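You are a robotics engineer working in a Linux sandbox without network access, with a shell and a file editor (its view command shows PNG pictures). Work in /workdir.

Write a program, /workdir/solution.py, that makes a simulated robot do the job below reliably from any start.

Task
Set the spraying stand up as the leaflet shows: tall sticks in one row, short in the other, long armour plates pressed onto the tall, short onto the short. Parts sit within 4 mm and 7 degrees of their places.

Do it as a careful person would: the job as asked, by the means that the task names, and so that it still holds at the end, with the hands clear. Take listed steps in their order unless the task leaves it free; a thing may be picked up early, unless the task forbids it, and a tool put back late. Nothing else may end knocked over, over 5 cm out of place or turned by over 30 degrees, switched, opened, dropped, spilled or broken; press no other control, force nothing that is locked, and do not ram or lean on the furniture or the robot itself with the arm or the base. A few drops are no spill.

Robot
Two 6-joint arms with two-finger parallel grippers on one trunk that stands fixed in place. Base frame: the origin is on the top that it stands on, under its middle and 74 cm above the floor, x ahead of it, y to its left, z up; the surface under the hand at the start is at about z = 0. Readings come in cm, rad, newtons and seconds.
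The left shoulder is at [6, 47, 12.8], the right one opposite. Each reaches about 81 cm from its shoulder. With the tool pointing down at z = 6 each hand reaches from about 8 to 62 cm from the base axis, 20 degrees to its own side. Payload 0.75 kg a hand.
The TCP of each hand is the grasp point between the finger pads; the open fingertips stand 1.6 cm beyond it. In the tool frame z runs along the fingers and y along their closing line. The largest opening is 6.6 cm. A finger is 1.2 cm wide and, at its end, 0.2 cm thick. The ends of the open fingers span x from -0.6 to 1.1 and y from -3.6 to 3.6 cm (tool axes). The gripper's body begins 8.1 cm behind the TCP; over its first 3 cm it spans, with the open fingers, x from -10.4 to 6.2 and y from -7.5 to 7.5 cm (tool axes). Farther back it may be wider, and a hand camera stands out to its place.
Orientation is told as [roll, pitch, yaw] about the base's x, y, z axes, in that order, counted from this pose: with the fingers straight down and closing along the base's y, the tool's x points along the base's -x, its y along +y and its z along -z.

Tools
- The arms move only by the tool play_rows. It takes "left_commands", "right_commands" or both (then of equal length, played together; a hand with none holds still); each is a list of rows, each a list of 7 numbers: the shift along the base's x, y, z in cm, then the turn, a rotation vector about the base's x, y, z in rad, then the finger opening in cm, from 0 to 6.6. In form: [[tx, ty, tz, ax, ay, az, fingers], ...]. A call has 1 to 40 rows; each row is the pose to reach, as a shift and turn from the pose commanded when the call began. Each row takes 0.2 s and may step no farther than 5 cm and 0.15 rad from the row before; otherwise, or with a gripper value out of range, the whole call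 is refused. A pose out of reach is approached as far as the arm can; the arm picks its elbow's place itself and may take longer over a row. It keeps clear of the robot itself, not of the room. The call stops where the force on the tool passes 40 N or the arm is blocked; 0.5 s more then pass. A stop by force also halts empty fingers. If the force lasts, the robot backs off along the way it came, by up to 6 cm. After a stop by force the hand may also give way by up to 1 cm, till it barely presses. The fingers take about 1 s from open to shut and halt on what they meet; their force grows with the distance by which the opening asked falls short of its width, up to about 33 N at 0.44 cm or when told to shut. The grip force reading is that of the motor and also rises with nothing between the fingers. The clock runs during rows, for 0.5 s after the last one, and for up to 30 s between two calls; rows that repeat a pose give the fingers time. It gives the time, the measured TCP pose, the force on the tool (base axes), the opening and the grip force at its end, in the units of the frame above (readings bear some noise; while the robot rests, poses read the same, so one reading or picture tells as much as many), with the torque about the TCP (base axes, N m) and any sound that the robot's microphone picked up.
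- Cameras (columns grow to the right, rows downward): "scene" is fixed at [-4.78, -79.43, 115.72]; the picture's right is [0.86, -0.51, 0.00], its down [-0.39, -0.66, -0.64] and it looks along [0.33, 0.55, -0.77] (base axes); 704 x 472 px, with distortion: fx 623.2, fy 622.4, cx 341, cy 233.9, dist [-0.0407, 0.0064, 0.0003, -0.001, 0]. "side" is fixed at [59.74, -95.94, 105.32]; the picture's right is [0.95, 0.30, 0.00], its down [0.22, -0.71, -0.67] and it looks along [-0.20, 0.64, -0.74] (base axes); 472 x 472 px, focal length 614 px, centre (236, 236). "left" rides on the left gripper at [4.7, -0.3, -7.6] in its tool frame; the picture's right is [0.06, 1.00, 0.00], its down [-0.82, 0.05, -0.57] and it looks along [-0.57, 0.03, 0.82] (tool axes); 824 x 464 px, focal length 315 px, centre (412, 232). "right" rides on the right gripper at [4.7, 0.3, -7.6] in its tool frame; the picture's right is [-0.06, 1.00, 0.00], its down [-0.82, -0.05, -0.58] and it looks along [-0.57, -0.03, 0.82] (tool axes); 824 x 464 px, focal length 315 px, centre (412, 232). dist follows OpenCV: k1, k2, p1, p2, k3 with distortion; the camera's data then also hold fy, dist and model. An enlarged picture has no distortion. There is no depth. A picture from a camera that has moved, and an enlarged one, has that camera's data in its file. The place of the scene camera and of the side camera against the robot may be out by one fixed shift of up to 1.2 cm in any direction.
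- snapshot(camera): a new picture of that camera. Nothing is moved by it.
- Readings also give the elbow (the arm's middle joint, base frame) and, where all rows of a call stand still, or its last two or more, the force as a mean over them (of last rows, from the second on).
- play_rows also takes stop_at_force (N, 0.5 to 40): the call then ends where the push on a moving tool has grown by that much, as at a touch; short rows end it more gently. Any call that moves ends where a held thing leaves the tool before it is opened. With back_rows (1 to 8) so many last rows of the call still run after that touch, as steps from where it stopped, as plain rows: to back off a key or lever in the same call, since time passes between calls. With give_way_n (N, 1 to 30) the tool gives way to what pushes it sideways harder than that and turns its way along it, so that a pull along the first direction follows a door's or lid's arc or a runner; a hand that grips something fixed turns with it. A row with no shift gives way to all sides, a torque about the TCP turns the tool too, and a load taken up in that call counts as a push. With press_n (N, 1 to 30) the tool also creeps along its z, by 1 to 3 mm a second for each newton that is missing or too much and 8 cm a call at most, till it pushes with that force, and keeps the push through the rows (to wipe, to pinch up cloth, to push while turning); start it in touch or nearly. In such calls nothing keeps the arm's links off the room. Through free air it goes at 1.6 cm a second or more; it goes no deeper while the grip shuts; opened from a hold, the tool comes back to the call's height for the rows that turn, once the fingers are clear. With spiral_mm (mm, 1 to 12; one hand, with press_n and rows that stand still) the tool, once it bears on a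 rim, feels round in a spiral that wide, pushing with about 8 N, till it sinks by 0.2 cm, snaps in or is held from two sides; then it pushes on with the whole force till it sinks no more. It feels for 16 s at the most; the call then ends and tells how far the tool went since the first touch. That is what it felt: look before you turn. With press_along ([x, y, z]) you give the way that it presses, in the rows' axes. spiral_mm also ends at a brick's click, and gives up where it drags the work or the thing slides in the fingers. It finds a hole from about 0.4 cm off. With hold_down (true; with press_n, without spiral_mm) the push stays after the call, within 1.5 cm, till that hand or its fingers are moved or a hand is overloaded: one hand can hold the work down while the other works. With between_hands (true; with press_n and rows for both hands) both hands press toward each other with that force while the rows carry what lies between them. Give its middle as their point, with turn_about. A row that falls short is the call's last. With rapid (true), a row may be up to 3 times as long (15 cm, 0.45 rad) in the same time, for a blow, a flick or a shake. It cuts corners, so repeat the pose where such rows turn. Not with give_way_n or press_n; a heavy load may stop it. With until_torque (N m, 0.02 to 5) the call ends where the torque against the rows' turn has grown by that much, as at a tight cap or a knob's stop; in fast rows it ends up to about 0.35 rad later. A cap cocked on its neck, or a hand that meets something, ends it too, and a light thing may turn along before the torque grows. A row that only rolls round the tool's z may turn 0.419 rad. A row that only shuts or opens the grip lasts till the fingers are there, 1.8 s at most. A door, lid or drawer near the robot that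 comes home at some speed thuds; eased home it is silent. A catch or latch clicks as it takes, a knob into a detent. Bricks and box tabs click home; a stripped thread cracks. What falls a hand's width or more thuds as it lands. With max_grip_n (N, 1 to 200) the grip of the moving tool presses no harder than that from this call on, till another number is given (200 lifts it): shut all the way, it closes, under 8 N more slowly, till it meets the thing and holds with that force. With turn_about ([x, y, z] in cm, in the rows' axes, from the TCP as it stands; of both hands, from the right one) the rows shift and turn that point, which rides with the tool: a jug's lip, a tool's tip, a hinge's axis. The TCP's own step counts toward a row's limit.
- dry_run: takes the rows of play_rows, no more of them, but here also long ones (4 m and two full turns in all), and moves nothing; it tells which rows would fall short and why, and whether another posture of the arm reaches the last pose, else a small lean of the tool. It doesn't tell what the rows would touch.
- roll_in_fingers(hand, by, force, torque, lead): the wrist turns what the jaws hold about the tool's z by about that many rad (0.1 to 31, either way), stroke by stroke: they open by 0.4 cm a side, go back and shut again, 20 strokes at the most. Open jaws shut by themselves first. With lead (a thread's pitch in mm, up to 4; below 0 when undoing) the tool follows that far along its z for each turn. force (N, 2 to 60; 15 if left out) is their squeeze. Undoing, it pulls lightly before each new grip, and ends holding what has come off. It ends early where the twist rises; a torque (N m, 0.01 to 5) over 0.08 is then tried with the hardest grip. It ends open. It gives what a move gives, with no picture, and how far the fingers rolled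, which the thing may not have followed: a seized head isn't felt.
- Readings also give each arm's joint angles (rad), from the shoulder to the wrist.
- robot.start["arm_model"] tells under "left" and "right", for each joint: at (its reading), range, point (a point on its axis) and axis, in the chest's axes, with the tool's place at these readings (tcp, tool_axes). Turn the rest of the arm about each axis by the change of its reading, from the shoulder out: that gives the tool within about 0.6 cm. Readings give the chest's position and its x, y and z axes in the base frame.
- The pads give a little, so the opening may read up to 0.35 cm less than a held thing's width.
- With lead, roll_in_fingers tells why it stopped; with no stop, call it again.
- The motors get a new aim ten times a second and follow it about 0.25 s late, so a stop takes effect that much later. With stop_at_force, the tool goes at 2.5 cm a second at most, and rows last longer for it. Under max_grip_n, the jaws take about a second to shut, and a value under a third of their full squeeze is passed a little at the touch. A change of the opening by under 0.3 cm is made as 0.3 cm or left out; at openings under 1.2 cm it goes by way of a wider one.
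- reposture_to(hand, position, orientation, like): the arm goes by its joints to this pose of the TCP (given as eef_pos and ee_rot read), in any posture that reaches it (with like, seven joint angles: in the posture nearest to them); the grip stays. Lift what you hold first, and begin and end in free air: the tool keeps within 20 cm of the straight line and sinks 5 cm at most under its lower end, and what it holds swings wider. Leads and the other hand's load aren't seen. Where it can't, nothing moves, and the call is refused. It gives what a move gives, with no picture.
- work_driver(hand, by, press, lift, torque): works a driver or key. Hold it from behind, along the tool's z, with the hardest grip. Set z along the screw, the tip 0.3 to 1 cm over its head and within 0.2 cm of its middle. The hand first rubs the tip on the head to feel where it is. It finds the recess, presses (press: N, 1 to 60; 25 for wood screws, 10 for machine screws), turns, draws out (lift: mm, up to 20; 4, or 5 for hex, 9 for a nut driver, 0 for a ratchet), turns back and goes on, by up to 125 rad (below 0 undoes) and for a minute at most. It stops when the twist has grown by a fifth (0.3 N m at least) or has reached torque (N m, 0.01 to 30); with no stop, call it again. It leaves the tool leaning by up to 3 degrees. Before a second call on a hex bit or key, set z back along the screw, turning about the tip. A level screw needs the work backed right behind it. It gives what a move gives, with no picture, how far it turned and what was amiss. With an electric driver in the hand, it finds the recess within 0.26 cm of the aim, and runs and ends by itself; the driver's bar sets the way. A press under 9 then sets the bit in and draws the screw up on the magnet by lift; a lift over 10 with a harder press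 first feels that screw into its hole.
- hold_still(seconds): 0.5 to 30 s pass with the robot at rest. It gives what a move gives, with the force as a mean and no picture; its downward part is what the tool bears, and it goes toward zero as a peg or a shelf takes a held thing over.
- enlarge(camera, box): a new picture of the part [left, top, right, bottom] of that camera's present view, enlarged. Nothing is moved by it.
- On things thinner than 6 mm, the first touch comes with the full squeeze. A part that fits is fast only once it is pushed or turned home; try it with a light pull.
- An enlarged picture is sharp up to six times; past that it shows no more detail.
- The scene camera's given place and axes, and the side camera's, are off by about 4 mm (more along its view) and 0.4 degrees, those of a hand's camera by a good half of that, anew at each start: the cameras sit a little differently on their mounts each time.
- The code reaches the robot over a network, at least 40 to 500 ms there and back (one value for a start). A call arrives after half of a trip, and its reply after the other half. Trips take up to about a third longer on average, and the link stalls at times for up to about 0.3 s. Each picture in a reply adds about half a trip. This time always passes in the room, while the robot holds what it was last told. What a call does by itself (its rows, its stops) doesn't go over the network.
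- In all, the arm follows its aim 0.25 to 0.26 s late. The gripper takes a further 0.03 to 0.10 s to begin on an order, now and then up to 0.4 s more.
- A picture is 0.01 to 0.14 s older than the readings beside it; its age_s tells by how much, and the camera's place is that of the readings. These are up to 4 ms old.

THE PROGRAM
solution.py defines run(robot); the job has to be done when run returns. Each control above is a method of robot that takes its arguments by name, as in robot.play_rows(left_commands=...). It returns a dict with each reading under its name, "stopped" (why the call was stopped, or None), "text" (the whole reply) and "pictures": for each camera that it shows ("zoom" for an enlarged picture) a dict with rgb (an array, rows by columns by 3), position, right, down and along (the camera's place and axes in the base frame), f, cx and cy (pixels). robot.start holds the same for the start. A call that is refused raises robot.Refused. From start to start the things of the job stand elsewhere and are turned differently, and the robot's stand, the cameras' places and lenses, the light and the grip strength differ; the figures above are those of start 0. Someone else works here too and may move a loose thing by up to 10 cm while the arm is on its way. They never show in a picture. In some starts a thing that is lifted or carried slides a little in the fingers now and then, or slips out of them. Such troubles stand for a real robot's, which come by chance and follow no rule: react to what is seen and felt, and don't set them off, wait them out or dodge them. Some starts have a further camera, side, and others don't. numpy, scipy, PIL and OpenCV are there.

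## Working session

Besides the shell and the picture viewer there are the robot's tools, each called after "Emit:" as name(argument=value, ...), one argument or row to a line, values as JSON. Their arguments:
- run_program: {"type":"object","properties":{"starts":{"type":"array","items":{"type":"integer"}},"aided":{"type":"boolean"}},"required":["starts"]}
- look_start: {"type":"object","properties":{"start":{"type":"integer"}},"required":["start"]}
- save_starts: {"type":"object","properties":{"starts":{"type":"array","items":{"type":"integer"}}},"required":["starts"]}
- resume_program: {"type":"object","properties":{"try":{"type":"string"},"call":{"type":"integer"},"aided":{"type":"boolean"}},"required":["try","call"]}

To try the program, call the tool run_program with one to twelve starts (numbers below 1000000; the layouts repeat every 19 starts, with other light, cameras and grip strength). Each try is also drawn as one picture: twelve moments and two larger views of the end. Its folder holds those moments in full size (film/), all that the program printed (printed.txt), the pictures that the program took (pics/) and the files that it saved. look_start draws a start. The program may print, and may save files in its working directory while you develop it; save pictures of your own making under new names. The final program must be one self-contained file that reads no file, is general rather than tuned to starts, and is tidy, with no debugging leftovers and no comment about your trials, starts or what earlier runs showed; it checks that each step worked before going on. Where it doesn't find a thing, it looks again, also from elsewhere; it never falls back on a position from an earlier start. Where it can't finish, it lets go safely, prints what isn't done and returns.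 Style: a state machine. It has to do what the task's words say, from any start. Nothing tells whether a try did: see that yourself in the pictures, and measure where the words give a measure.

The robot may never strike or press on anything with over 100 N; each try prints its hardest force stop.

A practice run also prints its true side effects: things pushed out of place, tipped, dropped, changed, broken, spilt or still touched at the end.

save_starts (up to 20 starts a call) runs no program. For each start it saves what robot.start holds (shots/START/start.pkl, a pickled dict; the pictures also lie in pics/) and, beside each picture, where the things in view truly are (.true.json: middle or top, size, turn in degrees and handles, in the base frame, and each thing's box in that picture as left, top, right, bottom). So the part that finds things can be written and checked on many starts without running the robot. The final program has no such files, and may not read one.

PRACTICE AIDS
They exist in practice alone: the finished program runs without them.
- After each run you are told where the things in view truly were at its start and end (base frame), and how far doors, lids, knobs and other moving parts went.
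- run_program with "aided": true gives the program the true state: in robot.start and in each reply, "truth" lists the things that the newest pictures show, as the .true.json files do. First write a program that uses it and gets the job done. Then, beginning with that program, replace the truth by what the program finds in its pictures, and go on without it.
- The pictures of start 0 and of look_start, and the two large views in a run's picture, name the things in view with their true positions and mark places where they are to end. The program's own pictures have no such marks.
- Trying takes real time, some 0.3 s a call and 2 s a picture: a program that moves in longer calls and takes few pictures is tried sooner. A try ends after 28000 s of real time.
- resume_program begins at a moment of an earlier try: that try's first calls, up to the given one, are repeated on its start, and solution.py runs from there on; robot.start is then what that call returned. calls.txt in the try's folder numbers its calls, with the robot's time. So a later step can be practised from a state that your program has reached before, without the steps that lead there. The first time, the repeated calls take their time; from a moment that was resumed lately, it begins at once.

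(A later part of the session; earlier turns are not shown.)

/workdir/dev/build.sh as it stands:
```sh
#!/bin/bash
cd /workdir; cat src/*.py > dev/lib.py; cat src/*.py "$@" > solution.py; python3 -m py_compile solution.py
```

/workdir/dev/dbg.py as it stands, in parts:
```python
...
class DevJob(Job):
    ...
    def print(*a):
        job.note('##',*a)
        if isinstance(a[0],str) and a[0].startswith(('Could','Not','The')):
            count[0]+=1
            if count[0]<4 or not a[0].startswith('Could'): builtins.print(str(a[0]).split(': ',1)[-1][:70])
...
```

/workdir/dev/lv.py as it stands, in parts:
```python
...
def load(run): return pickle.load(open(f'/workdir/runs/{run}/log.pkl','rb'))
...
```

Emit:
run_program(
  starts=[160,161,162,163,164,165,166,167],
  aided=true,
)

```text
start 160: the program ran to its end; ended at 822 s after 434 calls; force stops 0; side effects: none; picture: runs/043_start160/film.png
truly, at the start (base frame, cm): tall painting stick middle [44.0, 14.0, 6.1], turned -90.0 degrees; tall painting stick middle [44.0, 19.0, 6.1], turned -90.0 degrees; tall painting stick middle [44.0, 24.0, 6.1], turned -90.0 degrees; tall painting stick middle [44.0, 29.0, 6.1], turned -90.0 degrees; short painting stick middle [44.0, -24.0, 4.6], turned -90.0 degrees; short painting stick middle [44.0, -29.0, 4.6], turned -90.0 degrees; short painting stick middle [44.0, -34.0, 4.6], turned -90.0 degrees; short painting stick middle [44.0, -39.0, 4.6], turned -90.0 degrees; long bent armour plate middle [48.5, 16.5, 1.5], turned -170.0 degrees; long bent armour plate middle [40.4, 34.9, 1.5], turned -123.0 degrees; long bent armour plate middle [24.4, -2.3, 1.5], turned -36.0 degrees; long bent armour plate middle [26.7, 8.0, 1.5], turned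 126.0 degrees; short bent armour plate middle [31.3, 1.0, 1.5], turned -11.0 degrees; short bent armour plate middle [37.1, -31.7, 1.5], turned -120.0 degrees; short bent armour plate middle [25.4, -12.4, 1.5], turned -105.0 degrees; short bent armour plate middle [29.3, -36.2, 1.5], turned -48.0 degrees
truly, at the end (base frame, cm): tall painting stick middle [44.3, -13.1, 6.5], turned 166.0 degrees; tall painting stick middle [44.3, -7.7, 6.5], turned 15.0 degrees; tall painting stick middle [44.2, 3.1, 6.5], turned -107.0 degrees; tall painting stick middle [44.2, -2.3, 6.5], turned -104.0 degrees; short painting stick middle [44.0, -24.0, 4.6], turned -90.0 degrees; short painting stick middle [44.0, -29.0, 4.6], turned -90.0 degrees; short painting stick middle [44.0, -34.0, 4.6], turned -90.0 degrees; short painting stick middle [44.0, -39.0, 4.6], turned -90.0 degrees; long bent armour plate middle [44.3, -7.7, 11.2], turned 90.0 degrees; long bent armour plate middle [44.3, -13.1, 11.2], turned 90.0 degrees; long bent armour plate middle [44.2, 3.1, 11.2], turned -89.0 degrees; long bent armour plate middle [44.2, -2.3, 11.2], turned 90.0 degrees; short bent armour plate middle [31.3, 1.0, 1.5], turned -11.0 degrees; short bent armour plate middle [37.1, -31.7, 1.5], turned -120.0 degrees; short bent armour plate middle [25.4, -12.4, 1.5], turned -105.0 degrees; short bent armour plate middle [29.3, -36.2, 1.5], turned -48.0 degrees
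fault 1 after 1 peg False [([42.6, -6.7, 7.2], 25)]
the long plate finds no stick under it
short stick 1, short stick 2, short stick 3, short stick 4, short plat
real 1285 cpu 117 troubles 1

start 161: the program ran to its end; ended at 1193 s after 730 calls; force stops 0; side effects: none; picture: runs/043_start161/film.png
truly, at the start (base frame, cm): tall painting stick middle [39.0, 19.0, 6.1], turned -90.0 degrees; tall painting stick middle [39.0, 24.0, 6.1], turned -90.0 degrees; tall painting stick middle [39.0, 29.0, 6.1], turned -90.0 degrees; tall painting stick middle [39.0, 34.0, 6.1], turned -90.0 degrees; short painting stick middle [39.0, -19.0, 4.6], turned -90.0 degrees; short painting stick middle [39.0, -24.0, 4.6], turned -90.0 degrees; short painting stick middle [39.0, -29.0, 4.6], turned -90.0 degrees; short painting stick middle [39.0, -34.0, 4.6], turned -90.0 degrees; long bent armour plate middle [35.1, 18.8, 1.5], turned -111.0 degrees; long bent armour plate middle [30.2, 31.9, 1.5], turned 99.0 degrees; long bent armour plate middle [23.8, -8.5, 1.5], turned -18.0 degrees; long bent armour plate middle [23.3, 4.7, 1.5], turned 25.0 degrees; short bent armour plate middle [47.0, -1.7, 0.9], turned -51.0 degrees; short bent armour plate middle [44.2, -41.5, 0.7], turned 7.0 degrees; short bent armour plate middle [21.5, -21.3, 1.5], turned -46.0 degrees; short bent armour plate middle [13.7, -30.7, 0.9], turned 88.0 degrees
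truly, at the end (base frame, cm): tall painting stick middle [39.3, -8.0, 6.5], turned -164.0 degrees; tall painting stick middle [39.2, -2.6, 6.5], turned -65.0 degrees; tall painting stick middle [39.2, 2.8, 6.5], turned -60.0 degrees; tall painting stick middle [39.1, 8.2, 6.5], turned -117.0 degrees; short painting stick middle [33.7, 8.1, 5.0], turned -144.0 degrees; short painting stick middle [33.8, 2.7, 5.0], turned -125.0 degrees; short painting stick middle [33.9, -8.1, 5.0], turned 151.0 degrees; short painting stick middle [33.8, -2.7, 5.0], turned -116.0 degrees; long bent armour plate middle [39.3, -8.0, 11.2], turned 91.0 degrees; long bent armour plate middle [39.1, 8.2, 11.2], turned -89.0 degrees; long bent armour plate middle [39.2, 2.8, 11.2], turned -89.0 degrees; long bent armour plate middle [39.2, -2.6, 11.2], turned 90.0 degrees; short bent armour plate middle [33.9, -8.1, 8.2], turned -90.0 degrees; short bent armour plate middle [33.8, -2.7, 8.2], turned 91.0 degrees; short bent armour plate middle [33.7, 8.1, 8.2], turned -89.0 degrees; short bent armour plate middle [33.8, 2.7, 8.2], turned -89.0 degrees
the short plate does not come over its place
fault 4 after 2 peg False [([32.5, -7.9, 5.8], 28)]
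the short plate finds no stick under it
The stand is set up.
real 1735 cpu 181 troubles 2

start 162: the program ran to its end; ended at 859 s after 398 calls; force stops 1, the hardest at 40 N; side effects: none; picture: runs/043_start162/film.png
truly, at the start (base frame, cm): tall painting stick middle [44.0, 19.0, 6.1], turned -90.0 degrees; tall painting stick middle [44.0, 24.0, 6.1], turned -90.0 degrees; tall painting stick middle [44.0, 29.0, 6.1], turned -90.0 degrees; tall painting stick middle [44.0, 34.0, 6.1], turned -90.0 degrees; short painting stick middle [44.0, -19.0, 4.6], turned -90.0 degrees; short painting stick middle [44.0, -24.0, 4.6], turned -90.0 degrees; short painting stick middle [44.0, -29.0, 4.6], turned -90.0 degrees; short painting stick middle [44.0, -34.0, 4.6], turned -90.0 degrees; long bent armour plate middle [38.9, 18.4, 1.5], turned 8.0 degrees; long bent armour plate middle [52.1, 38.3, 1.0], turned 120.0 degrees; long bent armour plate middle [23.5, 34.3, 1.5], turned 123.0 degrees; long bent armour plate middle [26.0, -2.2, 1.5], turned 62.0 degrees; short bent armour plate middle [35.6, -20.1, 1.5], turned 171.0 degrees; short bent armour plate middle [33.7, -34.8, 1.5], turned -155.0 degrees; short bent armour plate middle [24.1, -20.1, 1.5], turned 17.0 degrees; short bent armour plate middle [27.5, -34.1, 1.5], turned 45.0 degrees
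truly, at the end (base frame, cm): tall painting stick middle [44.2, -8.1, 6.5], turned 165.0 degrees; tall painting stick middle [44.2, 2.7, 6.5], turned -73.0 degrees; tall painting stick middle [44.2, 8.1, 6.5], turned -110.0 degrees; tall painting stick middle [44.2, -2.7, 6.5], turned -107.0 degrees; short painting stick middle [44.0, -19.0, 4.6], turned -90.0 degrees; short painting stick middle [44.0, -24.0, 4.6], turned -90.0 degrees; short painting stick middle [44.0, -29.0, 4.6], turned -90.0 degrees; short painting stick middle [44.0, -34.0, 4.6], turned -90.0 degrees; long bent armour plate middle [44.2, 8.1, 11.2], turned 91.0 degrees; long bent armour plate middle [44.2, -8.1, 11.2], turned -90.0 degrees; long bent armour plate middle [44.2, 2.7, 11.2], turned -89.0 degrees; long bent armour plate middle [44.2, -2.7, 11.2], turned 91.0 degrees; short bent armour plate middle [35.6, -20.1, 1.5], turned 171.0 degrees; short bent armour plate middle [33.7, -34.8, 1.5], turned -155.0 degrees; short bent armour plate middle [24.1, -20.1, 1.5], turned 17.0 degrees; short bent armour plate middle [27.5, -34.1, 1.5], turned 45.0 degrees
fault 0 after 0 peg False [([43.5, -9.6, 7.3], 21)]
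the right arm was stopped: stopped in row 3 (right hand): the force on
the long plate is not where it was
the long plate does not show where it was
short stick 1, short stick 2, short stick 3, short stick 4, short plat
real 1278 cpu 125 troubles 3

start 163: the program ran to its end; ended at 1227 s after 656 calls; force stops 0; side effects: none; picture: runs/043_start163/film.png
truly, at the start (base frame, cm): tall painting stick middle [44.0, 19.0, 6.1], turned -90.0 degrees; tall painting stick middle [44.0, 24.0, 6.1], turned -90.0 degrees; tall painting stick middle [44.0, 29.0, 6.1], turned -90.0 degrees; tall painting stick middle [44.0, 34.0, 6.1], turned -90.0 degrees; short painting stick middle [44.0, -19.0, 4.6], turned -90.0 degrees; short painting stick middle [44.0, -24.0, 4.6], turned -90.0 degrees; short painting stick middle [44.0, -29.0, 4.6], turned -90.0 degrees; short painting stick middle [44.0, -34.0, 4.6], turned -90.0 degrees; long bent armour plate middle [38.9, 16.7, 1.5], turned 84.0 degrees; long bent armour plate middle [51.8, 37.8, 1.2], turned 149.0 degrees; long bent armour plate middle [19.1, -1.1, 1.2], turned -6.0 degrees; long bent armour plate middle [23.1, 23.8, 1.5], turned -173.0 degrees; short bent armour plate middle [43.6, -14.0, 1.5], turned 171.0 degrees; short bent armour plate middle [43.7, -38.4, 1.5], turned -47.0 degrees; short bent armour plate middle [19.2, -7.3, 0.9], turned 74.0 degrees; short bent armour plate middle [24.3, -31.3, 1.5], turned -177.0 degrees
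truly, at the end (base frame, cm): tall painting stick middle [34.3, 7.4, 3.5], turned 92.0 degrees; tall painting stick middle [44.2, -8.1, 6.5], turned -140.0 degrees; tall painting stick middle [44.2, 2.7, 6.5], turned -114.0 degrees; tall painting stick middle [44.2, -2.7, 6.5], turned -114.0 degrees; short painting stick middle [38.8, 8.1, 5.0], turned 84.0 degrees; short painting stick middle [38.8, -2.6, 5.0], turned -43.0 degrees; short painting stick middle [38.8, 2.7, 5.0], turned -85.0 degrees; short painting stick middle [38.7, -8.1, 5.0], turned -113.0 degrees; long bent armour plate middle [44.2, 2.7, 11.2], turned -99.0 degrees; long bent armour plate middle [29.9, 7.6, 1.9], turned -93.0 degrees; long bent armour plate middle [44.2, -2.7, 11.2], turned -89.0 degrees; long bent armour plate middle [44.2, -8.1, 11.2], turned 100.0 degrees; short bent armour plate middle [38.8, -2.6, 8.2], turned 90.0 degrees; short bent armour plate middle [38.8, 2.7, 8.2], turned -91.0 degrees; short bent armour plate middle [38.7, -8.1, 8.2], turned -91.0 degrees; short bent armour plate middle [38.8, 8.1, 8.2], turned -90.0 degrees
the long plate is not where it was
the long plate does not go onto its pin
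the left arm was stopped: stopped in row 4 (left hand): the held thing
fault 5 after 2 peg False [([34.4, 7.4, 3.6], 111)]
The stand is set up.
real 1781 cpu 208 troubles 3

start 164: the program ran to its end; ended at 630 s after 300 calls; force stops 0; side effects: none; picture: runs/043_start164/film.png
truly, at the start (base frame, cm): tall painting stick middle [39.0, 19.0, 6.1], turned -90.0 degrees; tall painting stick middle [39.0, 24.0, 6.1], turned -90.0 degrees; tall painting stick middle [39.0, 29.0, 6.1], turned -90.0 degrees; tall painting stick middle [39.0, 34.0, 6.1], turned -90.0 degrees; short painting stick middle [39.0, -19.0, 4.6], turned -90.0 degrees; short painting stick middle [39.0, -24.0, 4.6], turned -90.0 degrees; short painting stick middle [39.0, -29.0, 4.6], turned -90.0 degrees; short painting stick middle [39.0, -34.0, 4.6], turned -90.0 degrees; long bent armour plate middle [33.8, 15.4, 1.5], turned 25.0 degrees; long bent armour plate middle [46.6, 41.2, 0.7], turned -90.0 degrees; long bent armour plate middle [14.5, -3.3, 1.2], turned 44.0 degrees; long bent armour plate middle [8.5, 14.0, 0.7], turned -43.0 degrees; short bent armour plate middle [44.2, -18.7, 1.5], turned 24.0 degrees; short bent armour plate middle [35.1, -29.5, 1.5], turned -151.0 degrees; short bent armour plate middle [20.1, -9.8, 1.5], turned 131.0 degrees; short bent armour plate middle [18.8, -33.8, 1.5], turned 110.0 degrees
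truly, at the end (base frame, cm): tall painting stick middle [39.2, 2.8, 6.5], turned -134.0 degrees; tall painting stick middle [47.0, -2.4, 0.6], turned 169.0 degrees; tall painting stick middle [39.2, -2.6, 6.5], turned -115.0 degrees; tall painting stick middle [39.3, -8.0, 6.5], turned 38.0 degrees; short painting stick middle [39.0, -19.0, 4.6], turned -90.0 degrees; short painting stick middle [39.0, -24.0, 4.6], turned -90.0 degrees; short painting stick middle [39.0, -29.0, 4.6], turned -90.0 degrees; short painting stick middle [39.0, -34.0, 4.6], turned -90.0 degrees; long bent armour plate middle [33.8, 15.4, 1.5], turned 25.0 degrees; long bent armour plate middle [39.3, -8.0, 11.2], turned 90.0 degrees; long bent armour plate middle [9.5, 1.0, 0.7], turned 90.0 degrees; long bent armour plate middle [39.2, -2.6, 11.2], turned -83.0 degrees; short bent armour plate middle [44.2, -18.7, 1.5], turned 24.0 degrees; short bent armour plate middle [35.1, -29.5, 1.5], turned -151.0 degrees; short bent armour plate middle [20.1, -9.8, 1.5], turned 131.0 degrees; short bent armour plate middle [18.8, -33.8, 1.5], turned 110.0 degrees
the long plate does not show where it was
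fault 3 after 1 peg False [([38.2, 14.8, 1.4], 90), ([47.2, -0.1, 0.6], 90)]
the tall stick does not show where it was
no tall stick is in sight and in reach
tall stick 4, long plate 3, long plate 4, short stick 1, short stick 2
real 882 cpu 174 troubles 20

start 165: the program ran to its end; ended at 636 s after 337 calls; force stops 0; side effects: none; picture: runs/043_start165/film.png
truly, at the start (base frame, cm): tall painting stick middle [39.0, 19.0, 6.1], turned -90.0 degrees; tall painting stick middle [39.0, 24.0, 6.1], turned -90.0 degrees; tall painting stick middle [39.0, 29.0, 6.1], turned -90.0 degrees; tall painting stick middle [39.0, 34.0, 6.1], turned -90.0 degrees; short painting stick middle [39.0, -19.0, 4.6], turned -90.0 degrees; short painting stick middle [39.0, -24.0, 4.6], turned -90.0 degrees; short painting stick middle [39.0, -29.0, 4.6], turned -90.0 degrees; short painting stick middle [39.0, -34.0, 4.6], turned -90.0 degrees; long bent armour plate middle [27.9, 10.2, 1.5], turned -90.0 degrees; long bent armour plate middle [28.8, 39.3, 1.5], turned 61.0 degrees; long bent armour plate middle [18.5, 19.4, 1.5], turned 11.0 degrees; long bent armour plate middle [19.4, 3.2, 1.5], turned 47.0 degrees; short bent armour plate middle [43.4, -14.7, 1.5], turned -16.0 degrees; short bent armour plate middle [37.0, -39.1, 1.5], turned -68.0 degrees; short bent armour plate middle [23.6, -7.4, 1.5], turned -124.0 degrees; short bent armour plate middle [15.9, -29.8, 1.5], turned 150.0 degrees
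truly, at the end (base frame, cm): tall painting stick middle [39.1, 8.1, 6.5], turned 4.0 degrees; tall painting stick middle [39.1, 2.7, 6.5], turned -80.0 degrees; tall painting stick middle [39.2, -2.7, 6.5], turned -120.0 degrees; tall painting stick middle [39.2, -8.1, 6.5], turned -131.0 degrees; short painting stick middle [39.0, -19.0, 4.6], turned -90.0 degrees; short painting stick middle [39.0, -24.0, 4.6], turned -90.0 degrees; short painting stick middle [39.0, -29.0, 4.6], turned -90.0 degrees; short painting stick middle [39.0, -34.0, 4.6], turned -90.0 degrees; long bent armour plate middle [39.1, 8.1, 11.2], turned -90.0 degrees; long bent armour plate middle [39.2, -2.7, 11.2], turned 90.0 degrees; long bent armour plate middle [39.2, -8.1, 11.2], turned 89.0 degrees; long bent armour plate middle [39.1, 2.7, 11.2], turned 90.0 degrees; short bent armour plate middle [43.4, -14.7, 1.5], turned -16.0 degrees; short bent armour plate middle [37.0, -39.1, 1.5], turned -68.0 degrees; short bent armour plate middle [23.6, -7.4, 1.5], turned -124.0 degrees; short bent armour plate middle [15.9, -29.8, 1.5], turned 150.0 degrees
fault 3 after 0 peg False [([38.5, 6.6, 7.3], 22)]
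short stick 1, short stick 2, short stick 3, short stick 4, short plat
real 996 cpu 127 troubles 0

start 166: the program ran to its end; ended at 1166 s after 615 calls; force stops 0; side effects: none; picture: runs/043_start166/film.png
truly, at the start (base frame, cm): tall painting stick middle [44.0, 19.0, 6.1], turned -90.0 degrees; tall painting stick middle [44.0, 24.0, 6.1], turned -90.0 degrees; tall painting stick middle [44.0, 29.0, 6.1], turned -90.0 degrees; tall painting stick middle [44.0, 34.0, 6.1], turned -90.0 degrees; short painting stick middle [44.0, -19.0, 4.6], turned -90.0 degrees; short painting stick middle [44.0, -24.0, 4.6], turned -90.0 degrees; short painting stick middle [44.0, -29.0, 4.6], turned -90.0 degrees; short painting stick middle [44.0, -34.0, 4.6], turned -90.0 degrees; long bent armour plate middle [49.6, 12.0, 1.5], turned 90.0 degrees; long bent armour plate middle [37.4, 39.1, 1.5], turned -25.0 degrees; long bent armour plate middle [23.0, -9.2, 1.5], turned 20.0 degrees; long bent armour plate middle [27.6, 30.4, 1.5], turned 125.0 degrees; short bent armour plate middle [43.5, -14.8, 1.5], turned 19.0 degrees; short bent armour plate middle [39.3, -39.3, 1.5], turned -106.0 degrees; short bent armour plate middle [21.1, -2.0, 1.5], turned 168.0 degrees; short bent armour plate middle [14.7, -22.1, 0.7], turned 167.0 degrees
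truly, at the end (base frame, cm): tall painting stick middle [44.2, -8.1, 6.5], turned -178.0 degrees; tall painting stick middle [44.2, 2.8, 6.5], turned -73.0 degrees; tall painting stick middle [44.2, 8.2, 6.5], turned -104.0 degrees; tall painting stick middle [44.2, -2.6, 6.5], turned -120.0 degrees; short painting stick middle [38.8, 8.2, 5.0], turned -29.0 degrees; short painting stick middle [38.9, -8.0, 5.0], turned -105.0 degrees; short painting stick middle [38.8, 2.8, 5.0], turned -102.0 degrees; short painting stick middle [38.9, -2.6, 5.0], turned 34.0 degrees; long bent armour plate middle [44.2, 8.2, 11.2], turned 91.0 degrees; long bent armour plate middle [44.2, -8.1, 11.2], turned -90.0 degrees; long bent armour plate middle [44.2, -2.6, 11.2], turned -90.0 degrees; long bent armour plate middle [44.2, 2.8, 11.2], turned -89.0 degrees; short bent armour plate middle [38.9, -8.0, 8.2], turned -89.0 degrees; short bent armour plate middle [38.8, 8.2, 8.2], turned -90.0 degrees; short bent armour plate middle [38.8, 2.8, 8.2], turned 90.0 degrees; short bent armour plate middle [38.9, -2.6, 8.2], turned -90.0 degrees
fault 5 after 1 peg False [([42.4, -5.3, 3.8], 90)]
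the fingers do not come over the short plate
The stand is set up.
real 1841 cpu 190 troubles 1

start 167: the program ran to its end; ended at 628 s after 371 calls; force stops 0; side effects: none; picture: runs/043_start167/film.png
truly, at the start (base frame, cm): tall painting stick middle [44.0, 14.0, 6.1], turned -90.0 degrees; tall painting stick middle [44.0, 19.0, 6.1], turned -90.0 degrees; tall painting stick middle [44.0, 24.0, 6.1], turned -90.0 degrees; tall painting stick middle [44.0, 29.0, 6.1], turned -90.0 degrees; short painting stick middle [44.0, -24.0, 4.6], turned -90.0 degrees; short painting stick middle [44.0, -29.0, 4.6], turned -90.0 degrees; short painting stick middle [44.0, -34.0, 4.6], turned -90.0 degrees; short painting stick middle [44.0, -39.0, 4.6], turned -90.0 degrees; long bent armour plate middle [50.2, 14.8, 1.5], turned 157.0 degrees; long bent armour plate middle [48.8, 23.2, 1.5], turned 70.0 degrees; long bent armour plate middle [27.3, -16.2, 1.5], turned -99.0 degrees; long bent armour plate middle [14.9, 11.4, 0.7], turned 29.0 degrees; short bent armour plate middle [32.2, -19.4, 1.5], turned 68.0 degrees; short bent armour plate middle [40.8, -29.5, 1.5], turned -111.0 degrees; short bent armour plate middle [14.3, -4.5, 0.7], turned -17.0 degrees; short bent armour plate middle [17.1, -30.2, 0.7], turned 35.0 degrees
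truly, at the end (base frame, cm): tall painting stick middle [44.1, -13.1, 6.5], turned -9.0 degrees; tall painting stick middle [44.1, -7.7, 6.5], turned -148.0 degrees; tall painting stick middle [44.2, 3.1, 6.5], turned -106.0 degrees; tall painting stick middle [44.2, -2.3, 6.5], turned -104.0 degrees; short painting stick middle [44.0, -24.0, 4.6], turned -90.0 degrees; short painting stick middle [44.0, -29.0, 4.6], turned -90.0 degrees; short painting stick middle [44.0, -34.0, 4.6], turned -90.0 degrees; short painting stick middle [44.0, -39.0, 4.6], turned -90.0 degrees; long bent armour plate middle [44.2, 3.1, 11.2], turned 88.0 degrees; long bent armour plate middle [44.1, -13.1, 11.2], turned 90.0 degrees; long bent armour plate middle [44.2, -2.3, 11.2], turned 90.0 degrees; long bent armour plate middle [44.1, -7.7, 11.2], turned 85.0 degrees; short bent armour plate middle [32.2, -19.4, 1.5], turned 68.0 degrees; short bent armour plate middle [40.8, -29.5, 1.5], turned -111.0 degrees; short bent armour plate middle [14.3, -4.5, 0.7], turned -17.0 degrees; short bent armour plate middle [17.1, -30.2, 0.7], turned 35.0 degrees
the tall stick misses its hole
fault 0 after 2 peg False [([47.0, -13.0, 6.9], 35)]
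short stick 1, short stick 2, short stick 3, short stick 4, short plat
real 830 cpu 112 troubles 1
```

```bash
cd /workdir; dev/build.sh; rm -rf src_043; cp -r src src_043; grep -n "##" runs/043_start163/trace.txt | cut -c1-210; awk '/does not go onto its pin/{f=1} f' runs/043_start163/trace.txt | cut -c1-170 | head -42; echo ...; tail -22 runs/043_start163/trace.txt | cut -c1-170
```

```text
44:## Could not close the fingers on the part: the long plate is not where it was
68:## Could not press a plate onto its stick: the long plate does not go onto its pin
119:## Could not bring the part over its place: the left arm was stopped: stopped in row 4 (left hand): the held thing left the tool; the commanded pose is now the measured one
166:## DROP [([34.4, 7.4, 3.6], 111)]
199:## The stand is set up.
## Could not press a plate onto its stick: the long plate does not go onto its pin
PRESS>RECOVER call 231-234 look 70 t None cpu 0.3 
RECOVER>CARRY call 234-237 look 70 t 476.3 cpu 0.0 
CARRY>ALIGN call 237-239 look 71 t 478.1 cpu 0.2 
ALIGN>PRESS call 239-245 look 73 t None cpu 0.9 
PRESS>RELEASE call 245-257 look 74 t 500.0 cpu 0.5 
RELEASE>CHECK call 257-259 look 74 t 504.2 cpu 0.0 
CHECK>CHOOSE call 259-260 look 75 t None cpu 1.2 [ 0.01 -0.03 -0.02 -0.19 -0.09  0.21]True
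CHOOSE>APPROACH call 260-260 look 75 t None cpu 0.1 left long plate [50.84 39.05  1.19] z[0.26 0.   0.96] w1.8 -> 3 cost 4.8 z[-0.15 -0.07 -0.99]
APPROACH>GRIP call 260-262 look 76 t None cpu 3.2 
GRIP>CARRY call 262-270 look 77 t 528.6 cpu 1.6 
CARRY>ALIGN call 270-272 look 78 t 533.1 cpu 0.3 
ALIGN>PRESS call 272-277 look 80 t None cpu 1.1 
PRESS>RELEASE call 277-292 look 81 t 558.0 cpu 0.7 
RELEASE>CHECK call 292-294 look 81 t 562.2 cpu 0.0 
CHECK>CHOOSE call 294-295 look 82 t None cpu 1.7 [ 0.04 -0.06 -0.06  0.23 -0.58  0.35]True
CHOOSE>APPROACH call 295-295 look 82 t None cpu 0.4 right short stick [ 44.28 -17.9    4.58] z[-0. -0.  1.] w1.2 -> 7 cost 2.8 z[ 0.51 -0.14 -0.85]
APPROACH>GRIP call 295-298 look 83 t None cpu 1.7 
GRIP>CARRY call 298-307 look 84 t 588.8 cpu 0.3 
CARRY>ALIGN call 307-309 look 85 t 593.7 cpu 0.3 
ALIGN>INSERT call 309-315 look 88 t None cpu 1.3 
INSERT>RELEASE call 315-320 look 89 t 607.0 cpu 0.2 
RELEASE>CHECK call 320-322 look 89 t 611.2 cpu 0.0 
CHECK>CHOOSE call 322-323 look 90 t None cpu 0.3 [ 0.03 -0.   -0.   -0.11 -0.24 -0.4 ]False
CHOOSE>APPROACH call 323-323 look 90 t None cpu 0.3 right short stick [ 44.4  -32.99   4.62] z[ 0. -0.  1.] w1.2 -> 6 cost 2.3 z[ 0.39  0.11 -0.91]
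APPROACH>GRIP call 323-325 look 91 t None cpu 4.3 
GRIP>CARRY call 325-336 look 92 t 637.9 cpu 0.3 
CARRY>ALIGN call 336-338 look 93 t 643.5 cpu 0.3 
ALIGN>INSERT call 338-341 look 95 t None cpu 1.0 
INSERT>RELEASE call 341-345 look 96 t 651.8 cpu 0.2 
RELEASE>CHECK call 345-347 look 96 t 656.9 cpu 0.0 
CHECK>CHOOSE call 347-348 look 97 t None cpu 1.5 
CHOOSE>APPROACH call 348-348 look 97 t None cpu 0.2 right short stick [ 44.34 -27.95   4.63] z[ 0. -0.  1.] w1.2 -> 6 cost 2.5 z[ 0.35  0.2  -0.91]
APPROACH>GRIP call 348-350 look 98 t None cpu 0.2 
GRIP>CARRY call 350-360 look 99 t 678.9 cpu 0.3 
CARRY>ALIGN call 360-362 look 100 t 684.1 cpu 0.3 
ALIGN>INSERT call 362-365 look 102 t None cpu 0.7 
INSERT>RELEASE call 365-369 look 103 t 692.5 cpu 0.2 
RELEASE>CHECK call 369-371 look 103 t 697.3 cpu 0.0 
CHECK>CHOOSE call 371-372 look 104 t None cpu 1.5 [ 0.03  0.01 -0.01 -0.54 -0.17 -0.19]False
CHOOSE>APPROACH call 372-372 look 104 t None cpu 0.1 right short stick [ 44.28 -22.93   4.64] z[-0. -0.  1.] w1.2 -> 5 cost 2.3 z[ 0.23  0.13 -0.96]
APPROACH>GRIP call 372-374 look 105 t None cpu 0.4 
...
ALIGN>PRESS call 585-590 look 162 t None cpu 0.7 
PRESS>RELEASE call 590-600 look 163 t 1124.2 cpu 1.2 
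RELEASE>CHECK call 600-602 look 163 t 1128.8 cpu 0.0 
CHECK>CHOOSE call 602-603 look 164 t None cpu 0.3 [ 0.01  0.03 -0.02  0.07  0.96 -0.28]True
CHOOSE>APPROACH call 603-603 look 164 t None cpu 3.1 right short plate [19.14 -6.45  0.86] z[-0.95  0.3   0.01] w3.0 -> [27.54 -4.07  1.45] cost 10.2 z[ 0.47 -0.14 -0.87]
APPROACH>GRIP call 603-605 look 165 t None cpu 1.4 
GRIP>CARRY call 605-614 look 166 t 1155.4 cpu 1.5 
CARRY>ALIGN call 614-617 look 167 t 1162.5 cpu 0.2 
ALIGN>SET_DOWN call 617-618 look 168 t None cpu 0.9 
SET_DOWN>RELEASE call 618-622 look 168 t 1170.6 cpu 0.0 
RELEASE>CHECK call 622-624 look 168 t 1174.8 cpu 0.0 
CHECK>CHOOSE call 624-625 look 169 t None cpu 0.4 
CHOOSE>APPROACH call 625-625 look 169 t None cpu 0.1 right short plate [27.35 -3.98  1.43] z[ 0. -0.  1.] w1.8 -> 4 cost 2.8 z[-0.  0. -1.]
APPROACH>GRIP call 625-627 look 170 t None cpu 0.8 
GRIP>CARRY call 627-633 look 171 t 1191.9 cpu 0.6 
CARRY>ALIGN call 633-635 look 172 t 1195.3 cpu 0.2 
ALIGN>PRESS call 635-644 look 175 t None cpu 0.7 
PRESS>RELEASE call 644-652 look 176 t 1215.7 cpu 0.4 
RELEASE>CHECK call 652-654 look 176 t 1220.7 cpu 0.0 
CHECK>CHOOSE call 654-655 look 177 t None cpu 2.0 [-0.03  0.05 -0.03 -1.01  0.92 -0.61]True
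## The stand is set up.
FINISH>FINISH call 655-656 look 177 t 1227.0 cpu 0.0 
```

```bash
cd /workdir/dev; sed -n 108,135p ../runs/043_start163/trace.txt | cut -c1-170; python - <<'E'
from lv import *
C=pickle.load(open('/workdir/runs/043_start163/calls.pkl','rb'));last=set()
for i in range(330,430):
    f,k,r=C[i]
    if f!='play_rows': continue
    h='left' if 'left_commands' in k else 'right'
    s=set((t['name'][0]+t['name'].split()[-1][0],*t['centre'],t['tilt']) for t in r.get('truth') or [] if t['tilt']>9 and t['centre'][2]>1.6 or ('stick' in t['name'] and t['tilt']>9))
    if s-last or r.get('heard') or r['stopped']: print(i,h[0],r[h+'_eef_pos'],r[h+'_force'],r[h+'_opening'],r.get('heard',''),(r['stopped'] or '')[:30],sorted(s-last))
    last=s
E
```

```text
CHOOSE>APPROACH call 372-372 look 104 t None cpu 0.1 right short stick [ 44.28 -22.93   4.64] z[-0. -0.  1.] w1.2 -> 5 cost 2.3 z[ 0.23  0.13 -0.96]
APPROACH>GRIP call 372-374 look 105 t None cpu 0.4 
GRIP>CARRY call 374-382 look 106 t 716.6 cpu 0.2 
CARRY>ALIGN call 382-384 look 107 t 721.2 cpu 0.2 
ALIGN>INSERT call 384-388 look 109 t None cpu 2.9 
INSERT>RELEASE call 388-391 look 110 t 731.9 cpu 0.2 
RELEASE>CHECK call 391-393 look 110 t 736.5 cpu 0.0 
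CHECK>CHOOSE call 393-394 look 111 t None cpu 0.2 [-0.    0.02  0.   -0.51 -0.16 -0.26]False
CHOOSE>APPROACH call 394-394 look 111 t None cpu 3.1 left short stick [43.56  5.    3.79] z[ 0.9   0.44 -0.  ] w1.2 -> [27.54 -4.07  1.4 ] cost 33.8 z[ 0.54  0.02 -0.84]
APPROACH>GRIP call 394-398 look 112 t None cpu 0.5 
GRIP>CARRY call 398-409 look 113 t 768.1 cpu 0.3 
## Could not bring the part over its place: the left arm was stopped: stopped in row 4 (left hand): the held thing left the tool; the commanded pose is now the measured o
CARRY>RECOVER call 409-411 look 114 t 771.7 cpu 1.4 
RECOVER>CHOOSE call 411-413 look 115 t None cpu 0.7 
CHOOSE>APPROACH call 413-413 look 115 t None cpu 3.3 left short stick [41.61  6.96  3.8 ] z[ 0.93  0.37 -0.  ] w1.2 -> [27.54 -4.07  1.4 ] cost 32.8 z[ 0.16  0.06 -0.98]
APPROACH>GRIP call 413-415 look 116 t None cpu 2.0 
GRIP>CARRY call 415-424 look 117 t 797.2 cpu 0.4 
CARRY>ALIGN call 424-427 look 118 t 804.7 cpu 1.1 
ALIGN>CARRY call 427-428 look 119 t None cpu 3.3 
CARRY>ALIGN call 428-430 look 120 t 810.5 cpu 0.2 
ALIGN>SET_DOWN call 430-431 look 121 t None cpu 1.8 
SET_DOWN>RELEASE call 431-435 look 121 t 819.3 cpu 0.0 
RELEASE>CHECK call 435-437 look 121 t 824.0 cpu 0.0 
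CHECK>CHOOSE call 437-438 look 122 t None cpu 1.3 
CHOOSE>APPROACH call 438-438 look 122 t None cpu 0.7 right short stick [27.45 -4.07  1.4 ] z[ 0.48 -0.88 -0.  ] w1.2 -> 4 cost 6.0 z[-0.3   0.54 -0.79]
APPROACH>GRIP call 438-441 look 123 t None cpu 0.4 
GRIP>CARRY call 441-446 look 124 t 844.6 cpu 0.4 
CARRY>ALIGN call 446-449 look 125 t 851.1 cpu 0.2 
345 r [39.1, 2.51, 6.0] [-1.0, -2.4, -0.6] 2.74   [('ss', 43.5, 3.9, 3.8, 90)]
407 l [41.84, 3.43, 5.3] [-0.8, 1.3, 2.5] 1.04   [('ss', 43.6, 3.8, 3.8, 90)]
408 l [41.91, 3.61, 7.3] [0.2, -0.6, -4.1] 1.04   [('ss', 43.7, 4.0, 5.8, 90)]
410 l [41.54, 0.12, 18.19] [-3.6, 7.5, -2.0] 0.0  stopped in row 4 (left hand):  [('ss', 41.6, 5.9, 3.8, 90)]
422 l [40.74, 5.78, 4.97] [-2.5, 7.5, 0.7] 1.04   [('ss', 41.5, 5.9, 3.8, 90)]
423 l [40.15, 5.29, 7.67] [3.5, -6.0, -2.7] 1.04   [('ss', 40.9, 5.5, 6.5, 90)]
425 l [28.54, 5.18, 14.16] [3.1, -9.7, 0.7] 1.04   [('lp', 41.8, 6.3, 11.7, 19), ('ss', 29.3, 4.3, 13.2, 85), ('ts', 43.1, 7.3, 7.3, 19)]
426 l [26.31, -2.04, 6.03] [1.4, -2.2, 1.1] 1.04   [('ss', 26.6, -3.7, 5.4, 79)]
429 l [27.52, -3.66, 5.56] [-3.9, 9.3, 0.0] 1.04   [('ss', 27.7, -5.0, 4.6, 89)]
```

```bash
cd /workdir && ls && ls runs | tail -30 && wc -l solution.py src/*.py && diff -q src src_043; diff -rq src src_042
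```

```text
__pycache__
dev
pics
runs
shots
solution.py
src
src_016
src_018
src_019
src_028
src_029
src_030
src_031
src_034
src_038
src_041
src_042
src_043
start0
v
041_start138
041_start139
041_start140
041_start141
041_start142
041_start143
041_start144
041_start145
041_start146
041_start147
042_start148
042_start149
042_start150
042_start151
042_start152
042_start153
042_start154
042_start155
042_start156
042_start157
042_start158
042_start159
043_start160
043_start161
043_start162
043_start163
043_start164
043_start165
043_start166
043_start167
  2728 solution.py
   138 src/10_head.py
   116 src/20_kin.py
   222 src/25_arm.py
   229 src/30_view.py
   198 src/40_locate.py
   447 src/50_things.py
   379 src/60_world.py
   365 src/70_plan.py
    99 src/80_hold.py
   535 src/90_job.py
  5456 total
Files src/50_things.py and src_042/50_things.py differ
Files src/60_world.py and src_042/60_world.py differ
Files src/90_job.py and src_042/90_job.py differ
```

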